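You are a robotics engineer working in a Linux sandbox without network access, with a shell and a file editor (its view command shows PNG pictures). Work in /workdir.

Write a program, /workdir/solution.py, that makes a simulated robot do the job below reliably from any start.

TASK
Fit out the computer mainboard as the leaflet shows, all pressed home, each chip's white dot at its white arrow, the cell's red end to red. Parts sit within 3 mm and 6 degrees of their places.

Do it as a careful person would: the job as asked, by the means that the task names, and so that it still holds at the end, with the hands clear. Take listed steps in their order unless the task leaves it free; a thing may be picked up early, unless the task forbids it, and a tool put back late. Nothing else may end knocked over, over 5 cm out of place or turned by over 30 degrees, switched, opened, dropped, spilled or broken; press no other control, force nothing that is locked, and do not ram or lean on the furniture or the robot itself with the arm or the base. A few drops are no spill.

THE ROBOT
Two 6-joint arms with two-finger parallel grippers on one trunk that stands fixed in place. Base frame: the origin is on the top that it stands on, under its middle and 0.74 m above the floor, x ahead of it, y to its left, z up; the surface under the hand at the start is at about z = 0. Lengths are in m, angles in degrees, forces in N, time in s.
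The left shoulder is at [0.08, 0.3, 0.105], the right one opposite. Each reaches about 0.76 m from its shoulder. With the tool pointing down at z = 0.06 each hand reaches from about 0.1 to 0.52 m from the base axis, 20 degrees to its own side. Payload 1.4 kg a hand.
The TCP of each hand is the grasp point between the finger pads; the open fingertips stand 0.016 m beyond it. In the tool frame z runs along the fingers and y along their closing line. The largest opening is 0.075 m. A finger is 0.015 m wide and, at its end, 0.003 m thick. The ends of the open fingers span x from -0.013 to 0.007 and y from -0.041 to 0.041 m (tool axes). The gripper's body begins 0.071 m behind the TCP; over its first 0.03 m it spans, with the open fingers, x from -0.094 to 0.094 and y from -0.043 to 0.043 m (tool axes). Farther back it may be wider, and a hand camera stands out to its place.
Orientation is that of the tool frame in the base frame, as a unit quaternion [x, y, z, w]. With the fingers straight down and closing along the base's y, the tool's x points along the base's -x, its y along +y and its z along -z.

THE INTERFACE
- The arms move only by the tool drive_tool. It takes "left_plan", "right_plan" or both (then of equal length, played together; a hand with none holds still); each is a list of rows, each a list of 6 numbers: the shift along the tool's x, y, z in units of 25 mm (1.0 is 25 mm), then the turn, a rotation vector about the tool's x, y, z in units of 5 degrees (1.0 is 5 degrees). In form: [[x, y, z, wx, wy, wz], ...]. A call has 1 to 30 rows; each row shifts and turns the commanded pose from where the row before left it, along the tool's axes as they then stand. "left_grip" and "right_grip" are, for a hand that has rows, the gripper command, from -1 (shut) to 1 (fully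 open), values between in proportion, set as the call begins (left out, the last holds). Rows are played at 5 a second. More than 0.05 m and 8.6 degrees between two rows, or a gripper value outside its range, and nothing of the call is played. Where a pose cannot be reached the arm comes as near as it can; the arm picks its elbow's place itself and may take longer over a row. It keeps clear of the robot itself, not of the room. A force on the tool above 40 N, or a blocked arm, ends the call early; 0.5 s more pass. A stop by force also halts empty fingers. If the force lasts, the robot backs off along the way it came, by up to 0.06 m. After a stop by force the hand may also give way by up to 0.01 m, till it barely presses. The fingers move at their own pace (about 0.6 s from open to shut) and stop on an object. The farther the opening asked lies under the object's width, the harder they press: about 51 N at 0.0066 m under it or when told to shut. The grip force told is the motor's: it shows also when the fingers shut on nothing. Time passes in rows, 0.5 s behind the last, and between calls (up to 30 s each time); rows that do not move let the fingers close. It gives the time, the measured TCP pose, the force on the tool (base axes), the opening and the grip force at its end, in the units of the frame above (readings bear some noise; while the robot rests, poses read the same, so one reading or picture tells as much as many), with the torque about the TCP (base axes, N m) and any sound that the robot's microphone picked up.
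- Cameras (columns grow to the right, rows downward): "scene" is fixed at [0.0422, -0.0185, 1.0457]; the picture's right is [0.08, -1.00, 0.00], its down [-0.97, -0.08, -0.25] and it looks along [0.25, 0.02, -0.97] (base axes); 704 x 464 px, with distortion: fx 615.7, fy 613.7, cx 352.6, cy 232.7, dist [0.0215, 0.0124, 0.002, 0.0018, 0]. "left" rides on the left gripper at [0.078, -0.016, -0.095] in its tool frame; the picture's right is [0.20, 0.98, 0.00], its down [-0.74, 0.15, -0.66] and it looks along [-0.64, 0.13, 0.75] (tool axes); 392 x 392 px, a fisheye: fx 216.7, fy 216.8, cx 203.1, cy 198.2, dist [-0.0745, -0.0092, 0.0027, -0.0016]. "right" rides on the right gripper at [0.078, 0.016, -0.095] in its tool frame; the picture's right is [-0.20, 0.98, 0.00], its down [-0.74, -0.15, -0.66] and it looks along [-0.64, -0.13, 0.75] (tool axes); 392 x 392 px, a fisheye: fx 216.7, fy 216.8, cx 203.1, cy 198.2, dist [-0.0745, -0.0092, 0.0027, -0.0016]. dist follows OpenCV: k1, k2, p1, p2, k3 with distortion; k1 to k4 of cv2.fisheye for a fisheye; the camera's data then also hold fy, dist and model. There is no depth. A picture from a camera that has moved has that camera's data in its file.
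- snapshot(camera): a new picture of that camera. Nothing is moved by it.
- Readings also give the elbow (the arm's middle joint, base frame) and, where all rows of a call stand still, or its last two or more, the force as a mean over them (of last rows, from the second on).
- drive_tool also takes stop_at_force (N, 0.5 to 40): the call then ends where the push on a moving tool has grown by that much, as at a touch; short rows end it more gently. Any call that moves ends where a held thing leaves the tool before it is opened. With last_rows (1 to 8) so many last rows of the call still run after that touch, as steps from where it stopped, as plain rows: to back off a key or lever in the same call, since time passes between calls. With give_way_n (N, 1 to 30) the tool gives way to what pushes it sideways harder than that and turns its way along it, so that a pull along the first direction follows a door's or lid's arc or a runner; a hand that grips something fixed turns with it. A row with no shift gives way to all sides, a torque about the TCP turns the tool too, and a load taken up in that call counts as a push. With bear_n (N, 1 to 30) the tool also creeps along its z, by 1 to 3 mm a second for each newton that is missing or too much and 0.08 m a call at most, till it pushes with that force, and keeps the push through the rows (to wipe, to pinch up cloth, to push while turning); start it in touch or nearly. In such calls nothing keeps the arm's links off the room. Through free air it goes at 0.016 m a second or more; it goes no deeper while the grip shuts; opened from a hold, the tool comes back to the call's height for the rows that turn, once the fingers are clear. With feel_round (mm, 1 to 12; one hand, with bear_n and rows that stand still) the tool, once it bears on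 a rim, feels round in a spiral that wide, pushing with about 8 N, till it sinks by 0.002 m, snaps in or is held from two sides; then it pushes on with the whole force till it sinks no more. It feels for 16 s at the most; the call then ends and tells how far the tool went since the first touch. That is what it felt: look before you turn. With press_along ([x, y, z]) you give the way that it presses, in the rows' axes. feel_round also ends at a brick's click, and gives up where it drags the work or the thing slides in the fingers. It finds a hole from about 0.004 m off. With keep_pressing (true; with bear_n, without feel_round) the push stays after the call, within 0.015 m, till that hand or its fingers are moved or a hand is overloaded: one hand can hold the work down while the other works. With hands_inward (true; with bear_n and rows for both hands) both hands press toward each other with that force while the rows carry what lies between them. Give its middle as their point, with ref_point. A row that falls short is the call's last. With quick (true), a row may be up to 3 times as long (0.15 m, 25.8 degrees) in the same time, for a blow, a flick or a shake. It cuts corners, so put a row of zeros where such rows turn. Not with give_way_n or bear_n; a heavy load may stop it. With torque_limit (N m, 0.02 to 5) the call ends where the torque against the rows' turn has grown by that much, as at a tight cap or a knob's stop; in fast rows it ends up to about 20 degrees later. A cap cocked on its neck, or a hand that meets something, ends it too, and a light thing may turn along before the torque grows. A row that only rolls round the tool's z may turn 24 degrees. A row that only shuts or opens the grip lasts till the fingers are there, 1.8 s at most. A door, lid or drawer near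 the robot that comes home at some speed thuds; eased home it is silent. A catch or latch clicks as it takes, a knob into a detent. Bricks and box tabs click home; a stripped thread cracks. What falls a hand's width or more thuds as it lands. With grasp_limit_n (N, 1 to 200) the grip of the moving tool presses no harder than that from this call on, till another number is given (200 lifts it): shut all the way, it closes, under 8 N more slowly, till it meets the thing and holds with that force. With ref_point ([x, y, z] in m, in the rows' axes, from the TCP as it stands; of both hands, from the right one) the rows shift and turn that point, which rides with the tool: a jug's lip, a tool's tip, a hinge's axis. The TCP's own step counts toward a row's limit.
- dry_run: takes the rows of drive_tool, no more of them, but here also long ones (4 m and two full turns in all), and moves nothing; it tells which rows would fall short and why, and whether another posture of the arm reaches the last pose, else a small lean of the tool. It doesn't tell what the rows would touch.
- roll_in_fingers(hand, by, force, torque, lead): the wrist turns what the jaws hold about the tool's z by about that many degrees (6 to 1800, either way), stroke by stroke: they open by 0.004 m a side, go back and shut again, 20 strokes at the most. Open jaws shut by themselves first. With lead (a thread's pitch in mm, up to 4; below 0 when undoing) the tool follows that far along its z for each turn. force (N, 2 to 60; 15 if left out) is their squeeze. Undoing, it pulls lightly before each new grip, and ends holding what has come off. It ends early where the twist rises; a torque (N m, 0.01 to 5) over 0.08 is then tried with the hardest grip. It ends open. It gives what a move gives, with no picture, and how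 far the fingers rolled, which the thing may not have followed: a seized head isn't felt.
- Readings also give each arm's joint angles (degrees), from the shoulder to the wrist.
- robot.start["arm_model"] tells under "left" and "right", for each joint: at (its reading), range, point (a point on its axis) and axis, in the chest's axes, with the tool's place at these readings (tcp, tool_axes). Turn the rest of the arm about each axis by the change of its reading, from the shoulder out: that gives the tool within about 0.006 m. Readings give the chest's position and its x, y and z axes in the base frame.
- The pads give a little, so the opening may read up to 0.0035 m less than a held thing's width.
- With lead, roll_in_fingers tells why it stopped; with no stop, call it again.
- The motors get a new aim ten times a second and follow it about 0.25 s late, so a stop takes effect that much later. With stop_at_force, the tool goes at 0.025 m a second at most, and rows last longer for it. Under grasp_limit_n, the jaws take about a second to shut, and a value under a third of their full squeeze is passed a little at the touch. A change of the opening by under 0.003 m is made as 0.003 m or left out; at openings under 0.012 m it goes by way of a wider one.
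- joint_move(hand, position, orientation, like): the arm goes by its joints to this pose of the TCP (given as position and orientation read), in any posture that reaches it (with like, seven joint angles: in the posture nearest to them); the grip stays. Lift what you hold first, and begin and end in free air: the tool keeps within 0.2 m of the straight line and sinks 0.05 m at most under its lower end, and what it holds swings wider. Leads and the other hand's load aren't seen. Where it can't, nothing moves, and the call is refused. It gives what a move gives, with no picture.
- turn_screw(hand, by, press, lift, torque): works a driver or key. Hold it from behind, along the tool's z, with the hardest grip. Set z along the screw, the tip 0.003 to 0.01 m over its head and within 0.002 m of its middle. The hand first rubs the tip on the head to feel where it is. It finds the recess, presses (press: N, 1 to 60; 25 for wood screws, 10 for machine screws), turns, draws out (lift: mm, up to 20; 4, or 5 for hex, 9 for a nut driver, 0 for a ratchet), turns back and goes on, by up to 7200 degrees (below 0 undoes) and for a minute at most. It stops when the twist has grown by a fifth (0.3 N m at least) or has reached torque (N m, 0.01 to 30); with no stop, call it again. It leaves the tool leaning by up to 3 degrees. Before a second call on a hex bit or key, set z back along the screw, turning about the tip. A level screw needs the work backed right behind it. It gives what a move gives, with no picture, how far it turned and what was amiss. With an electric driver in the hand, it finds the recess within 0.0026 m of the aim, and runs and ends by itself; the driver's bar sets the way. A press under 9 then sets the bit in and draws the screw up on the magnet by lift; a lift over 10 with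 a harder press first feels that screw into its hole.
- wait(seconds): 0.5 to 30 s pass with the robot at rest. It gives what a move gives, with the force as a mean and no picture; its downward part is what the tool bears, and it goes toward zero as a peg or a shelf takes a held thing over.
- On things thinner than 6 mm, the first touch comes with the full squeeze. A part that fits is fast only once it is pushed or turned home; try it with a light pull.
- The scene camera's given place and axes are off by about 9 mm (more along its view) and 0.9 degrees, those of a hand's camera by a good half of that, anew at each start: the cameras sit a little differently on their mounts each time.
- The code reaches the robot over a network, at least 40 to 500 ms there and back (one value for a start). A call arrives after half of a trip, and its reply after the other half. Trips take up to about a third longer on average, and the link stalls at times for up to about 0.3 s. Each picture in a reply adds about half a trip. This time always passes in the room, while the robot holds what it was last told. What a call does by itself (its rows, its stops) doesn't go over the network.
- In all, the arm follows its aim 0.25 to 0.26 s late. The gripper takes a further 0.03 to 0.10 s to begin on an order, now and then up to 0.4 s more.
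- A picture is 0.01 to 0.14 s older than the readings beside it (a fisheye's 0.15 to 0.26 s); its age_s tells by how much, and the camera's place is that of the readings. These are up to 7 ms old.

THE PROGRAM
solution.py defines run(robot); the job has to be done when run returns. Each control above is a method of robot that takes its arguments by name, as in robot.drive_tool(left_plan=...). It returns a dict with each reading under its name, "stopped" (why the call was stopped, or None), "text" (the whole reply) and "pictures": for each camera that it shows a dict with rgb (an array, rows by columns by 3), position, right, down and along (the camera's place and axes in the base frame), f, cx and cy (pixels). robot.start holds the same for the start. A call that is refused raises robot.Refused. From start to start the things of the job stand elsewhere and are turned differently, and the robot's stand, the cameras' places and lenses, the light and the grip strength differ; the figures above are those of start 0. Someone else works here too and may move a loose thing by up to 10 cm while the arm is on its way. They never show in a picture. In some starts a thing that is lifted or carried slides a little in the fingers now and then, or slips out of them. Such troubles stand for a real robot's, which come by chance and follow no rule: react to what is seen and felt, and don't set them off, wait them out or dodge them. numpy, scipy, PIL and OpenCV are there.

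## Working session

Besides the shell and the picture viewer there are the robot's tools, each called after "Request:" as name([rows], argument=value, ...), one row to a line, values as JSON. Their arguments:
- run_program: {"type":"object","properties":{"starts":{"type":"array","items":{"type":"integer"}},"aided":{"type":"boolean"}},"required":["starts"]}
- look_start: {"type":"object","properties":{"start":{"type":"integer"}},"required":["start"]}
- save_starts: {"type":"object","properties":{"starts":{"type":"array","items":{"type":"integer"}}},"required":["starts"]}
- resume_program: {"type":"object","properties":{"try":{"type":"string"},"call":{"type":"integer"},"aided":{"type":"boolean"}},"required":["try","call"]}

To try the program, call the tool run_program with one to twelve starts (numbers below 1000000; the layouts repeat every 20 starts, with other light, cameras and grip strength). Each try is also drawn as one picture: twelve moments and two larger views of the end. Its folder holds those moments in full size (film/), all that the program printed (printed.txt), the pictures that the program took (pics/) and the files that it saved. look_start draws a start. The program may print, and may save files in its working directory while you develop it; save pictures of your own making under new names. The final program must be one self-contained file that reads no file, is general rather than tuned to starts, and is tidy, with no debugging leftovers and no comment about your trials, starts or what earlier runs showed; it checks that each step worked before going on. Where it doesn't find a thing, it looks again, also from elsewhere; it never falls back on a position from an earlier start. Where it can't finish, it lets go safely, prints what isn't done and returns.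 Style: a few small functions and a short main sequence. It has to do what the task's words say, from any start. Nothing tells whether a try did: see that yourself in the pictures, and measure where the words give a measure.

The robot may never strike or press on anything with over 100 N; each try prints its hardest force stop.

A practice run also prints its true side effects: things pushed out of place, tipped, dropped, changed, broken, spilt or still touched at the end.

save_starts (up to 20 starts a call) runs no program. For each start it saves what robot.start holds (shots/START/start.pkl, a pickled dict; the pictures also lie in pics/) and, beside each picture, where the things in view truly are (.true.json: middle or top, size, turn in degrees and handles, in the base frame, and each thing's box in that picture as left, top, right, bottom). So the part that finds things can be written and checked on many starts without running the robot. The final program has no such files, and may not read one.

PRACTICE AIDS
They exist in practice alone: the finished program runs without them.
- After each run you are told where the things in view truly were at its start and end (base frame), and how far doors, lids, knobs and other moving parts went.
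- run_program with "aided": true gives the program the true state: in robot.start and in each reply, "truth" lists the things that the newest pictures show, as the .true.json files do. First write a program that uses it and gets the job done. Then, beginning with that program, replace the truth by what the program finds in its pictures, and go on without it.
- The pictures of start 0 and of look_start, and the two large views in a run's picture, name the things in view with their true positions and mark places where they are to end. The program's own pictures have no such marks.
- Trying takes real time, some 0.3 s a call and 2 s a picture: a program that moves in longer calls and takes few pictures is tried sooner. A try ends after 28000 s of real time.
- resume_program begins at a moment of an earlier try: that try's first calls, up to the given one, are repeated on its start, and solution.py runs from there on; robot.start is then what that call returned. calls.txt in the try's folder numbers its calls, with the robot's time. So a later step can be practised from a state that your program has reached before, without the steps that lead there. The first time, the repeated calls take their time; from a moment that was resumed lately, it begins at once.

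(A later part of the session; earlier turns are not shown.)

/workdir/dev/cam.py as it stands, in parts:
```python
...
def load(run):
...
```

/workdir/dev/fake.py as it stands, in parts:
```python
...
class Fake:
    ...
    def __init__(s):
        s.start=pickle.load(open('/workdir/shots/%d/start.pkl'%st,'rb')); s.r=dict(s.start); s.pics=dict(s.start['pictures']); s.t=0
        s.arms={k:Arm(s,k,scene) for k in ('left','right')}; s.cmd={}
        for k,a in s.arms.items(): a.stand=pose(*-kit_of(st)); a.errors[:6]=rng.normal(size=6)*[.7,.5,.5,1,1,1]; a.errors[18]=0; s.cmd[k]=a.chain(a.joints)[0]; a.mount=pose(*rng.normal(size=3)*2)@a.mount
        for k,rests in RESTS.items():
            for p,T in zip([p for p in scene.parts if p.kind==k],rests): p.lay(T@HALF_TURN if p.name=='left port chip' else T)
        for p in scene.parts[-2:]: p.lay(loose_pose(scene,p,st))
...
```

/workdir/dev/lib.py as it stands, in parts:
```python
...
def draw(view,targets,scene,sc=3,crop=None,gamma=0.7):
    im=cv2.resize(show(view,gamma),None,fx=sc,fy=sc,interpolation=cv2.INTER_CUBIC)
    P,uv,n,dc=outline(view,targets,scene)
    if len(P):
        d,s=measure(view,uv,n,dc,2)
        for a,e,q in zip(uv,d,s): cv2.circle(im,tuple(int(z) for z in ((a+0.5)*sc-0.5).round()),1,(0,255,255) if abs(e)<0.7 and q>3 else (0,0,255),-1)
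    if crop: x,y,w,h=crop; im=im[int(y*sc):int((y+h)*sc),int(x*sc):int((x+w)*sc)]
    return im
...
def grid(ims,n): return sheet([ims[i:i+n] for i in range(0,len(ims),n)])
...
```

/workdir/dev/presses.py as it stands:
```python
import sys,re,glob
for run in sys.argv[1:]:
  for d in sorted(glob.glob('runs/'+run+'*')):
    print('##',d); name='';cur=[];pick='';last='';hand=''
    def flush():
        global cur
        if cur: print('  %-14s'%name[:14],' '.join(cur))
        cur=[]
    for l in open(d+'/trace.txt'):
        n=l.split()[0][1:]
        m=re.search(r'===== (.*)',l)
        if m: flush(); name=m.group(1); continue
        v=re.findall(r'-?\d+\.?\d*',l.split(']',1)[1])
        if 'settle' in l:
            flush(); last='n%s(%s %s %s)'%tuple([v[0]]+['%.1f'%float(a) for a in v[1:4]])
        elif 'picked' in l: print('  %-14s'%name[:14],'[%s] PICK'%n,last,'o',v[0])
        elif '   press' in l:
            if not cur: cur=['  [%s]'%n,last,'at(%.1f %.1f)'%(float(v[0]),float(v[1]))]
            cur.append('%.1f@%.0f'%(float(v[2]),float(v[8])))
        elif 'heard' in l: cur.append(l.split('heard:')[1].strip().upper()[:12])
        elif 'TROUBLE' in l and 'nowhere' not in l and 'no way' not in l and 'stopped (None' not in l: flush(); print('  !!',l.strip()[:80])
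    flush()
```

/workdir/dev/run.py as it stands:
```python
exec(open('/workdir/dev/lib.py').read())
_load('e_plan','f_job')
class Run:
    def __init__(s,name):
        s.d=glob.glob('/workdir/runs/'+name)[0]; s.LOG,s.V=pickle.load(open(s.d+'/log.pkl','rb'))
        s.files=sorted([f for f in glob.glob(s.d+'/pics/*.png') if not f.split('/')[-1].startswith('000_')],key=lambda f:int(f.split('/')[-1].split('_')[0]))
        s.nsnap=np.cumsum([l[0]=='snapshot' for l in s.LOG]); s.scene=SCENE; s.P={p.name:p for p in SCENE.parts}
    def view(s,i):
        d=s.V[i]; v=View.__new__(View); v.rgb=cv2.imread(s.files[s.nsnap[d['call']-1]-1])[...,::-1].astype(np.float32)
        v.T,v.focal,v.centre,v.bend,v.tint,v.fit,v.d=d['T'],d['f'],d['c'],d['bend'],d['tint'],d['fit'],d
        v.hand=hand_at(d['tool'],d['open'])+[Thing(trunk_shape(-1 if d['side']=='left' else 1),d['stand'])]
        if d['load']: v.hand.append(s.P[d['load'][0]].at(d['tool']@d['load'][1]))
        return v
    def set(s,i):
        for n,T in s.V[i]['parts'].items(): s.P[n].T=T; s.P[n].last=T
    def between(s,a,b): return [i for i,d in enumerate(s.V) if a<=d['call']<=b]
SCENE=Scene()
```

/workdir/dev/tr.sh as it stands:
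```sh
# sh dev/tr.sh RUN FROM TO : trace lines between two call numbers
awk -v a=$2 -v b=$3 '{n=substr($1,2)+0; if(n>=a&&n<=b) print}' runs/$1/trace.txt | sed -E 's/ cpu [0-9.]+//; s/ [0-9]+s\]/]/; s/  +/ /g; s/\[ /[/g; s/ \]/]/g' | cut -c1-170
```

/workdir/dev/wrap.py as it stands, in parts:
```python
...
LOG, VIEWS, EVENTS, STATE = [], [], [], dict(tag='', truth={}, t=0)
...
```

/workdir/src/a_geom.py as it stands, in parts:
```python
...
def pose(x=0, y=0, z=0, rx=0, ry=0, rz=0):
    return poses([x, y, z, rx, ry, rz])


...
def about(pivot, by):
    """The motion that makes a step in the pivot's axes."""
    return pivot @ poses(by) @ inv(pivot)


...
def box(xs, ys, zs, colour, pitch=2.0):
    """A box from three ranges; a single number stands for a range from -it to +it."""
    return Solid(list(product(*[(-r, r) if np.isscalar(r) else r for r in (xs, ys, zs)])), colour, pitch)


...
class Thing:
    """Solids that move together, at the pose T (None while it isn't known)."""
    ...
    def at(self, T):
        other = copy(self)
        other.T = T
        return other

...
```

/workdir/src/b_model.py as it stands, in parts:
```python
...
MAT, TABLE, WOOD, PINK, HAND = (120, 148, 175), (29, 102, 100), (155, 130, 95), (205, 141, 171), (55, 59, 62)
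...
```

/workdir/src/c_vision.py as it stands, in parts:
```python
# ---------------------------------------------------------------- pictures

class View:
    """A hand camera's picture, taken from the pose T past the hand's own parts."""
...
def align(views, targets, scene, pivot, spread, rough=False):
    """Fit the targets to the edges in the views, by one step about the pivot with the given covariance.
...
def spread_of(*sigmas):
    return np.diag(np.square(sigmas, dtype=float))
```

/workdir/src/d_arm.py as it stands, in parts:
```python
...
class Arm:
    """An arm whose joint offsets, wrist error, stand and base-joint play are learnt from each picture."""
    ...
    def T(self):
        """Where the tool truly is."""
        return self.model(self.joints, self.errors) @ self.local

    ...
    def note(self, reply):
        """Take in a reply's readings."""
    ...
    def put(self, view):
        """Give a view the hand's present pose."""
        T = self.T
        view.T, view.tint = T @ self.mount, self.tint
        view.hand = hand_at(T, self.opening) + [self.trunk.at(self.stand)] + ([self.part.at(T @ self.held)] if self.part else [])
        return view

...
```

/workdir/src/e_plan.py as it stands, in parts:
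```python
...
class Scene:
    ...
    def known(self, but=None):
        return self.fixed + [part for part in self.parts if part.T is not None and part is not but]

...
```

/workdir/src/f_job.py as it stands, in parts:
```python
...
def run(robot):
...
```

```bash
cd /workdir; sed -i "s/and 'no way' not in l and 'stopped (None' not in l/and 'no way' not in l and 'no longer' not in l/" dev/presses.py; python dev/presses.py 012_start7 | cut -c1-150 | head -75; sh dev/tr.sh 012_start7 0 100 | grep -v quality | cut -c1-140 | head -70
```

```text
## runs/012_start7
  processor      [44] PICK n1(-0.1 -0.8 0.0) o 14.9
  processor        [51] n1(0.2 -0.5 0.3) at(0.2 -0.4) 5.3@4 3.5@11 1.6@19 5.8@2
  processor        [66] n7(0.0 -0.4 -0.2) at(0.1 -0.3) 5.1@3 3.2@11 0.9@18 -2.1@25 -6.3@28 4.8@5
  !! [73 116s] TROUBLE top press
  processor        [85] n9(-0.4 0.3 1.2) at(-0.5 0.3) 6.2@9 4.3@16 SNAP 1.3@22 6.7@2
  video chip     [112] PICK n7(0.4 -0.1 0.5) o 14.9
  video chip       [132] n14(-0.3 -0.5 -0.7) at(0.5 -1.1) 5.0@-0 1.8@6 -0.2@16 -2.0@22 -4.5@28 3.5@3
  !! [139 205s] TROUBLE top press
  video chip       [152] n10(0.1 -1.1 1.4) at(0.4 -0.6) 6.3@7 4.0@14 SNAP 1.0@21 6.3@2
  clock crystal  [174] PICK n2(0.3 0.6 -0.1) o 10.9
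  clock crystal    [184] n5(-0.2 -0.0 0.1) at(0.5 -1.1) 5.3@3 2.7@8 0.6@18 -1.4@24 -5.0@29 4.5@4
  !! [191 272s] TROUBLE top press
  clock crystal    [204] n10(0.2 -0.6 2.2) at(0.4 -0.7) 6.5@5 SNAP 3.3@15 0.9@22 7.4@2
  system chip    [223] PICK n1(-0.3 -0.8 0.5) o 14.9
  system chip      [230] n1(-0.3 0.0 0.4) at(-0.1 0.1) 5.4@5 3.7@10 2.2@20 5.4@2
  system chip      [239] n0(-0.2 0.3 1.1) at(-0.0 0.2) 5.7@2 4.0@10 2.2@17 5.7@2
  system chip      [250] n1(0.1 -0.4 -0.3) at(-0.7 -0.3) 5.4@3 3.7@10 2.3@18 5.5@3
  system chip      [264] n5(-0.4 -0.2 -0.2) at(0.6 0.1) 5.6@4 3.8@12 2.1@19 5.3@2
  system chip      [279] n7(0.2 -0.5 0.6) at(1.2 1.4) 5.3@4 3.7@12 1.9@18 5.3@1
  system chip      [291] n3(0.2 -0.1 0.1) at(0.1 -0.9) 5.5@4 3.7@10 1.9@18 5.2@0
  system chip      [301] n1(0.3 0.2 -0.2) at(-1.5 0.1) 5.5@3 3.5@12 2.0@18 5.7@2
  system chip      [315] n5(-0.4 -0.6 -0.3) at(1.2 -0.7) 5.5@4 3.9@12 2.3@19 5.5@2
  !! [329 460s] TROUBLE it does not go into its socket
  system chip    [356] PICK n12(0.4 -0.9 0.5) o 15.0
  system chip      [369] n5(0.4 0.6 0.9) at(1.9 -0.4) 4.6@2 2.8@10 1.2@18 -1.7@24 -5.7@27 3.7@4
  !! [376 529s] TROUBLE top press
  system chip      [389] n10(0.6 -0.8 2.6) at(0.4 -1.1) 7.3@14 5.4@20 -0.6@26 -2.0@33 9.6@3
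  !! [394 554s] TROUBLE the left arm was stopped (stopped in row 5 (left hand): the f
  letters chip   [526] PICK n12(-0.3 4.0 0.5) o 14.9
  letters chip     [549] n15(-1.7 3.4 -1.5) at(-1.1 2.7) 4.6@5 2.7@13 0.9@20 -0.7@25 -5.3@29 2.7@9
  !! [556 828s] TROUBLE top press
  letters chip     [569] n10(-5.9 3.9 1.4) at(-5.4 4.5) 6.7@9 4.6@16 3.1@23 6.0@9
  !! [573 852s] TROUBLE top press
  letters chip     [586] n10(-5.2 5.6 1.2) at(-5.0 6.0) 6.0@4 4.3@11 2.5@21 5.8@7
  !! [591 877s] TROUBLE it does not snap in
  letters chip   [619] PICK n12(0.3 0.6 1.3) o 25.1
  !! [620 919s] TROUBLE the fingers missed it
  letters chip   [638] PICK n12(0.3 0.6 1.3) o 45.0
  letters chip   [656] PICK n1(-0.4 0.3 -0.1) o 35.5
  sound chip     [896] PICK n12(1.4 2.7 1.6) o 14.9
  sound chip       [919] n15(0.2 -0.4 -2.6) at(-0.0 -0.4) 3.1@4 1.2@12 -0.7@20 -2.6@25 -8.1@28 1.1@9
  !! [926 1178s] TROUBLE top press
  sound chip       [939] n10(-3.8 1.4 1.0) at(-3.8 1.6) 5.9@8 3.1@16 SNAP 0.4@22 4.8@10
  right port chi [945] PICK n10(-3.8 1.4 1.0) o 44.8
  !! [946 1205s] TROUBLE the left arm was stopped (stopped in row 3 (left hand): the 
  right port chi [956] PICK n3(-0.5 -0.0 -0.1) o 14.9
  right port chi   [979] n15(-0.5 -0.6 0.8) at(0.5 -2.2) 4.4@2 2.9@10 1.7@17 4.2@2
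  right port chi   [990] n2(0.2 -0.0 0.1) at(0.7 -0.5) 4.4@3 3.1@13 1.2@20 -0.1@25 -4.8@28 3.9@4
  !! [997 1275s] TROUBLE top press
  right port chi   [1010] n10(-0.3 -0.5 1.1) at(-0.2 -0.5) 6.4@12 SNAP 3.4@18 1.8@26 6.5@2
  left port chip [1033] PICK n3(0.6 0.2 0.1) o 14.9
  left port chip   [1047] n8(-0.4 -0.3 0.1) at(-0.7 -0.0) 4.7@3 3.6@11 2.2@18 5.0@-2
  left port chip   [1057] n1(-0.4 0.5 -0.3) at(-0.0 -0.1) 4.8@2 3.4@11 2.0@18 4.9@3
  left port chip   [1067] n1(-0.1 0.0 0.3) at(-0.1 -0.5) 4.8@2 3.4@11 1.8@19 4.9@2
  left port chip   [1079] n2(0.1 -0.2 0.6) at(1.3 -0.6) 4.8@5 3.5@11 2.4@21 5.0@1
  left port chip   [1093] n5(-0.4 -0.4 0.2) at(1.7 -1.0) 4.6@2 3.3@10 2.0@19 4.7@1
[0] ===== survey
[4] kit (367.5 27.4 0.0 yaw -1 tilt 0) 0.53
[6] fingers True [7.81 1.2 2.26]
[8] look 0 l [24. 100. 120.] corr [14.1 10.7 6.9 2.5 4.6 -1.9] fit 0.74 
[10] look 1 l [-19. 62. 87.] corr [-2.8 -0.5 -0.7 -0.1 0.7 0.3] fit 0.75 
[13] fingers True [-3.88 1.84 -0.11]
[15] look 2 r [6. -91. 111.] corr [5.5 -6.6 -3.2 -2.7 1.5 -1.6] fit 0.71 
[17] look 3 r [-17. -66. 87.] corr [-0.6 -1.5 -0.9 -0.2 0.2 -0.] fit 0.70 
[19] look 4 r [-142. -118. 111.] corr [-0.9 0.5 1.2 -0.5 -0.1 0.] fit 0.73 
[21] look 5 r [-118. -244. 111.] corr [0.4 0.4 0.9 0.5 -0. -0.3] fit 0.69 
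[23] look 6 r [-58. -361. 108.] corr [0.7 0.2 -0. 0.4 -0.2 0.1] fit 0.68 
[25] look 7 r [23. -259. 110.] corr [0.1 -0.7 0.7 -0.1 0.1 0.] fit 0.73 
[27] look 8 r [72. -370. 109.] corr [-0.6 -0.9 -0.4 -0.1 -0. -0.1] fit 0.76 
[29] look 9 r [114. -283. 108.] corr [-1.2 0.3 0.1 0. 0.2 0.1] fit 0.71 
[32] look 10 l [65. 270. 102.] corr [-0.7 -0.4 -0.9 -0.3 0.5 -0.1] fit 0.69 
[34] look 11 l [-14. 298. 102.] corr [0.5 -0.6 -0.2 0. 0.1 0.1] fit 0.76 
[36] look 12 l [-73. 269. 103.] corr [0.4 -0.1 0.6 0.1 -0.1 -0.2] fit 0.68 
[36] dot video chip 3.6
[36] dot clock crystal 26.0
[36] dot right port chip 0.4
[36] lying modulator (-100.9 -348.4 24.0 yaw -173 tilt 10) q 0.63
[36] lying heat sink (168.1 -322.9 12.4 yaw -178 tilt 112) q 0.43
[36] ===== processor
[36] PLAN processor left from (30.0 232.3 28.8 yaw -0 tilt 0) to (48.0 108.0 37.0 yaw -0 tilt 0) w 16 slant 0/0 yaw 90 tip -3.0
[38] look 13 l [27. 232. 78.] corr [-1.4 0.8 -0.2 0.1 0.7 0.] fit 0.77 
[38] recheck [0.04 0.07 -0. -0.01 -0. 0.02] ['0.94/120', '0.98/119'] q [0.44]
[40] look 14 l [30. 232. 62.] corr [-0.2 -0. -0.2 0. -0. 0.] fit 0.77 
[40] recheck [0.13 -0.01 -0. -0. -0. 0.03] ['0.99/119', '1.00/120'] q [0.33]
[41] settle n=1 [0.05 -0.81 -0.6 0.06 -0.14 -0.22]
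[42] settle n=1 [-0.13 -0.75 0.04 0.07 0.19 0.08]
[44] picked o 14.9
[47] look 15 l [48. 107. 67.] corr [-0.1 0.1 0.1 0.2 0. -0.1] fit 0.76 
[47] in hand [-0.22 0.04 -0.07 -0. 0.37 -0.02] ['0.87/103', '0.90/106'] o 14.9
[48] settle n=1 [-0.13 -0.46 -0.29 -0.1 -0.09 -0.]
[49] look 16 l [48. 107. 58.] corr [-0.2 -0.1 -0.1 -0. -0. -0.] fit 0.77 
[49] in hand [-0.05 0.02 -0.04 -0. -0.05 -0.02] ['0.88/99', '0.88/99'] o 14.9
[50] settle n=1 [0.17 -0.48 0.33 -0.06 -0.26 -0.06]
[51] press [0.19 -0.4 5.32 -0.05 -0.26 0.1] F [-0.5 1.3 3.5] o 14.9
[52] press [-0.53 0.16 3.53 0.16 -0. -0.42] F [1.3 -0.3 11.4] o 14.9
[53] press [-1.75 0.27 1.57 0.15 0.32 -0.43] F [0.7 -0.8 18.8] o 14.9
[54] press [-0.23 -1.17 5.78 -0.24 -0.09 -0.36] F [1. -1. 2.] o 14.9
[56] look 17 l [48. 106. 63.] corr [0.3 0.2 -0.5 -0.1 0.1 0.1] fit 0.76 
[56] in hand [0.01 -0.01 0. -0. -0.03 0.] ['0.84/101', '0.84/101'] o 14.9
[57] settle n=1 [0.21 -0.8 0.76 0.09 0.05 0.]
[58] look 18 l [48. 106. 59.] corr [-0.3 -0.1 0.1 0. 0. 0.1] fit 0.76 
[58] in hand [-0. 0.01 0.01 0. -0.02 -0.01] ['0.82/99', '0.82/98'] o 14.9
[65] settle n=7 [0.03 -0.43 -0.24 0.1 -0.09 -0.11]
[66] press [0.1 -0.26 5.06 0.1 -0.09 -0.02] F [-0.3 -0.6 2.8] o 14.9
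[67] press [-0.58 0.19 3.25 0.25 0.24 -0.08] F [1.7 -0.4 10.9] o 14.9
[68] press [-2.2 0.65 0.91 0.41 0.73 -0.12] F [-1.6 1.1 17.6] o 14.9
[69] press [-4.38 1.26 -2.06 0.55 1.38 -0.15] F [-0.5 0.8 24.6] o 14.9
[70] press [-5.46 2.06 -6.35 0.88 1.87 -0.13] F [-2.2 0.6 27.6] o 14.9
[71] press [-0.52 -0.93 4.75 -0.07 0.23 0.01] F [0.3 0.9 5.] o 14.9
[73] TROUBLE top press
[75] look 19 l [50. 108. 70.] corr [0.1 -0.2 0.4 0.1 -0.1 -0.1] fit 0.78 
[84] settle n=9 [-0.4 0.26 1.16 -0.12 0.12 0.3]
[85] press [-0.46 0.28 6.17 -0.12 0.12 0.26] F [-0.9 1.1 8.8] o 0.0
[86] press [-0.96 0.63 4.28 0.04 0.28 0.17] F [-2.6 1.4 15.6] o 0.0
[87] TEXT heard: snap
[87] press [-1.95 1.02 1.27 0.2 0.61 0.16] F [-3. 1.8 22.5] o 0.0
[88] press [-0.91 -0.18 6.7 -0.21 0.2 0.08] F [-0.4 0.1 1.9] o 0.0
[90] look 20 l [48. 109. 83.] corr [0.1 0.3 -0.5 -0. -0. 0.] fit 0.75 
[90] ===== video chip
[96] PLAN video chip left from (-40.0 320.3 28.8 yaw -0 tilt 0) to (48.0 30.0 37.0 yaw -0 tilt 0) w 16 slant 0/0 yaw -90 tip -3.0
[99] look 21 l [-38. 318. 79.] corr [0.9 -0.2 0.4 -0.1 -0. 0.] fit 0.76 
[99] dot video chip 6.3
[99] recheck [-0.07 0.29 -0. 0. 0. 0.04] ['0.93/104', '0.93/104'] q [0.53]
```

```bash
cd /workdir && grep -H "fingers " runs/012*/trace.txt runs/008*/trace.txt | grep -v TROUBLE | sed 's/runs.//; s/.trace.txt//' | cut -c1-80; cat > tmp/t1.py <<'E'
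exec(open('/workdir/dev/run.py').read())
R=Run('012_start7'); ims=[]
for i in (0,1,13,14,15,19):
    v=R.view(i); R.set(i); hand=v.hand[:3]; v.hand=[]
    ims.append(draw(v,hand[:2],SCENE.known()+hand,3,(90,130,220,160)))
cv2.imwrite('tmp/m.png',grid(ims,3))
E
python tmp/t1.py
```

```text
012_start0:[6 8s] fingers True [ 2.91  1.31 -5.88]
012_start0:[13 21s] fingers True [ 2.51  1.46 -2.45]
012_start1:[6 8s] fingers True [-2.64  4.69  2.68]
012_start1:[13 23s] fingers True [-5.8   3.97  1.96]
012_start12:[6 9s] fingers True [ 2.76  4.91 -3.78]
012_start12:[13 25s] fingers True [-8.89  0.59  5.38]
012_start13:[6 9s] fingers True [-1.19  3.38 -2.83]
012_start13:[13 24s] fingers True [-3.74 -4.17 -0.9 ]
012_start2:[6 8s] fingers True [ 1.89  0.81 -2.41]
012_start2:[13 23s] fingers True [ 0.59 -2.24 -7.39]
012_start3:[6 10s] fingers True [ 1.56 -1.88  3.65]
012_start3:[13 26s] fingers True [ 1.03  0.96 -3.77]
012_start5:[6 8s] fingers True [ 3.6  -2.64  0.79]
012_start5:[13 21s] fingers True [-3.94  3.1  -1.76]
012_start7:[6 8s] fingers True [7.81 1.2  2.26]
012_start7:[13 22s] fingers True [-3.88  1.84 -0.11]
008_start0:[6 8s] fingers True [ 2.9   1.31 -5.87]
008_start0:[13 22s] fingers True [ 2.52  1.45 -2.5 ]
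008_start2:[6 9s] fingers True [ 1.95  0.77 -2.56]
008_start2:[13 23s] fingers True [ 0.59 -2.24 -7.37]
008_start4:[6 9s] fingers True [ 7.81  3.72 -6.37]
008_start4:[13 24s] fingers True [12.96  1.18 -9.6 ]
008_start9:[6 8s] fingers True [-4.75  0.58  5.07]
008_start9:[13 22s] fingers True [-5.96  4.11  1.5 ]
```

View /workdir/tmp/m.png

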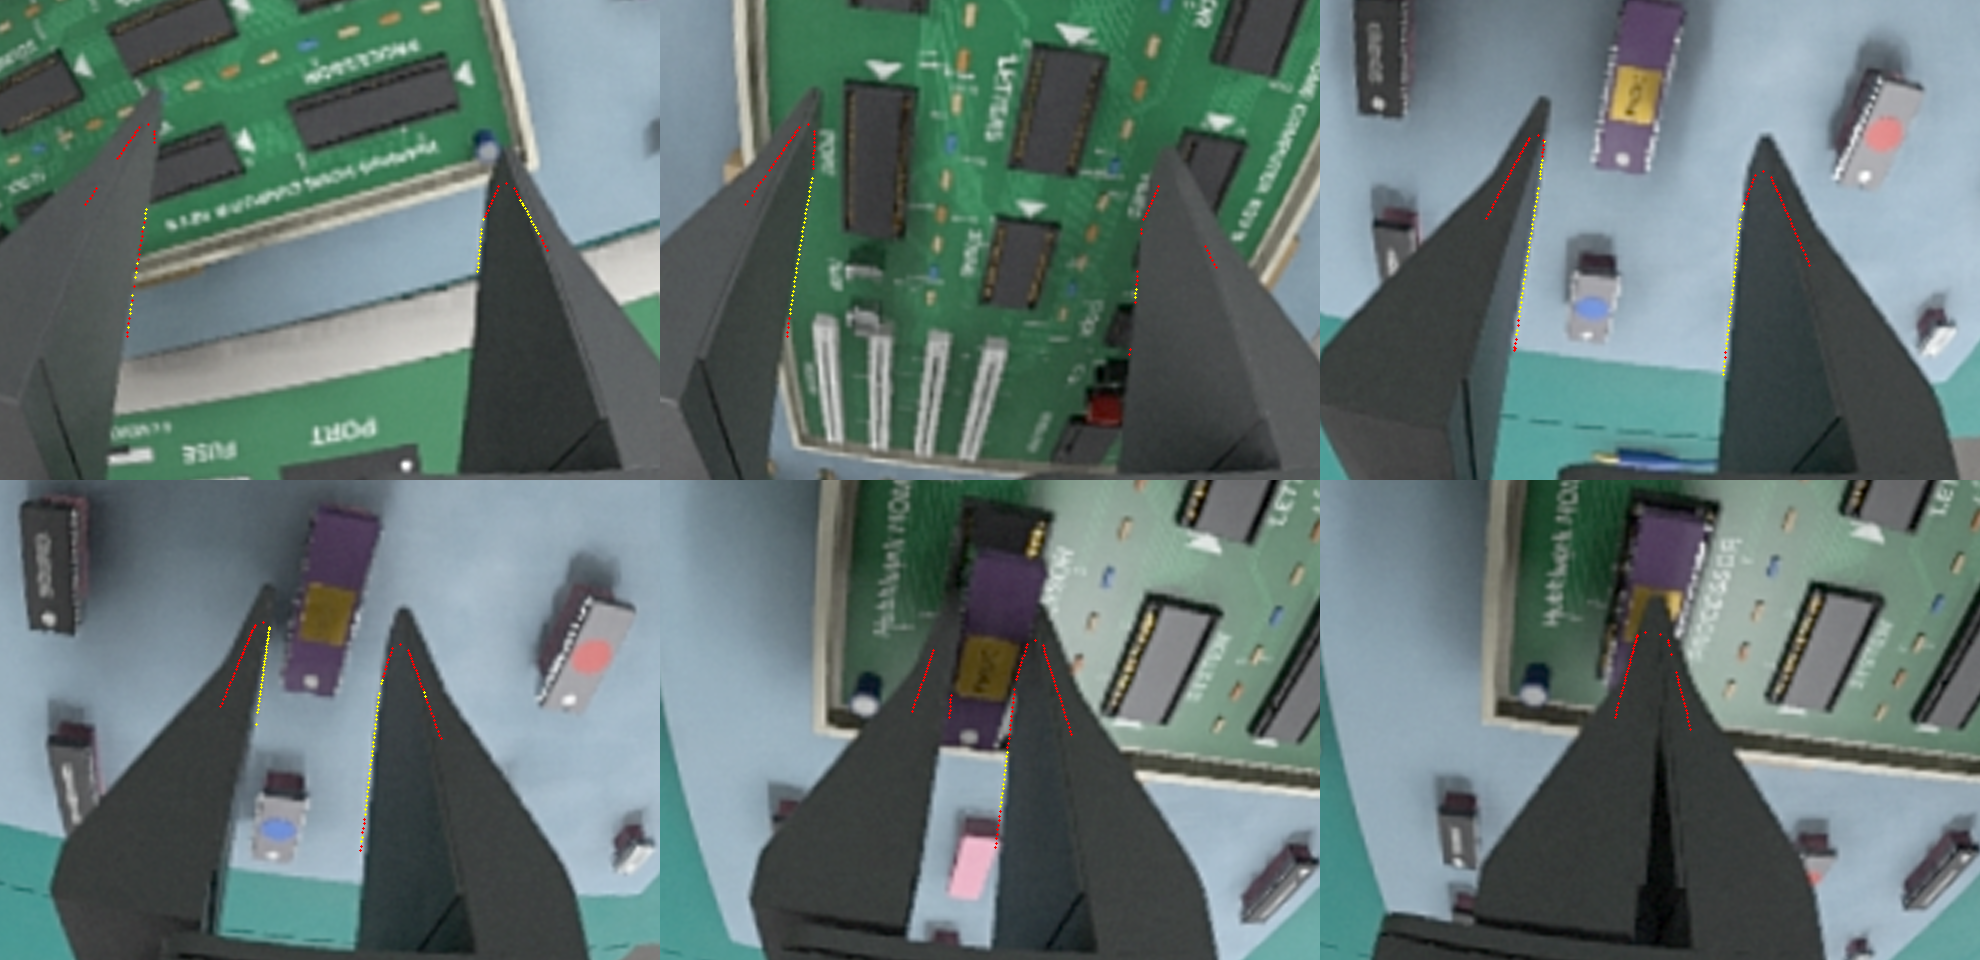

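```bash
cd /workdir && cat > tmp/t1.py <<'E'
exec(open('/workdir/dev/run.py').read())
class Rb: pass
ims=[]
for name in sorted(glob.glob('runs/012*'))+['runs/008_start4','runs/008_start9']:
    name=name[5:]; R=Run(name); st=int(name.split('start')[1]); r=Rb(); r.start=pickle.load(open('shots/%d/start.pkl'%st,'rb'))
    snaps=[i for i,l in enumerate(R.LOG) if l[0]=='snapshot']
    for side in ('left','right'):
        first=next(d for d in R.V if d['side']==side); k=snaps.index(first['call']-1)-1
        arm=Arm(r,side,SCENE); arm.stand=first['stand']; arm.note(R.LOG[snaps[k]][2]); pic=dict(r.start['pictures'][side],rgb=cv2.imread(R.files[k])[...,::-1])
        v=arm.put(View(pic)); hand,v.hand=v.hand,[]; R.set(0); out=''
        for bg,sp in ((SCENE.known(),(4,4,4)),(SCENE.known(),(5,5,10)),([Thing([box(900,900,(-9,0),MAT,0)],pose())],(5,5,10))):
            piv=arm.T@pose(z=10); piv[:3,:3]=v.T[:3,:3]
            off,_,fit,cnt=align([v],hand[:2],bg+hand,piv,spread_of(*sp,.1,.1,.1),True)
            out+=' | %s %.2f/%d'%(off[:3].round(1),fit,cnt)
        print(name,side[0],out)
        hs=[h.at(about(piv,off)@h.T) for h in hand]
        if len(ims)<16: ims.append(draw(v,hs[:2],bg+hs,2,(80,130,240,160)))
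cv2.imwrite('tmp/m.png',grid(ims,4))
E
python tmp/t1.py
```

```text
Traceback (most recent call last):
  File "/workdir/tmp/t1.py", line 9, in <module>
    arm=Arm(r,side,SCENE); arm.stand=first['stand']; arm.note(R.LOG[snaps[k]][2]); pic=dict(r.start['pictures'][side],rgb=cv2.imread(R.files[k])[...,::-1])
                                                     ~~~~~~~~^^^^^^^^^^^^^^^^^^^^
  File "d_arm", line 130, in note
KeyError: 'left_position'
```

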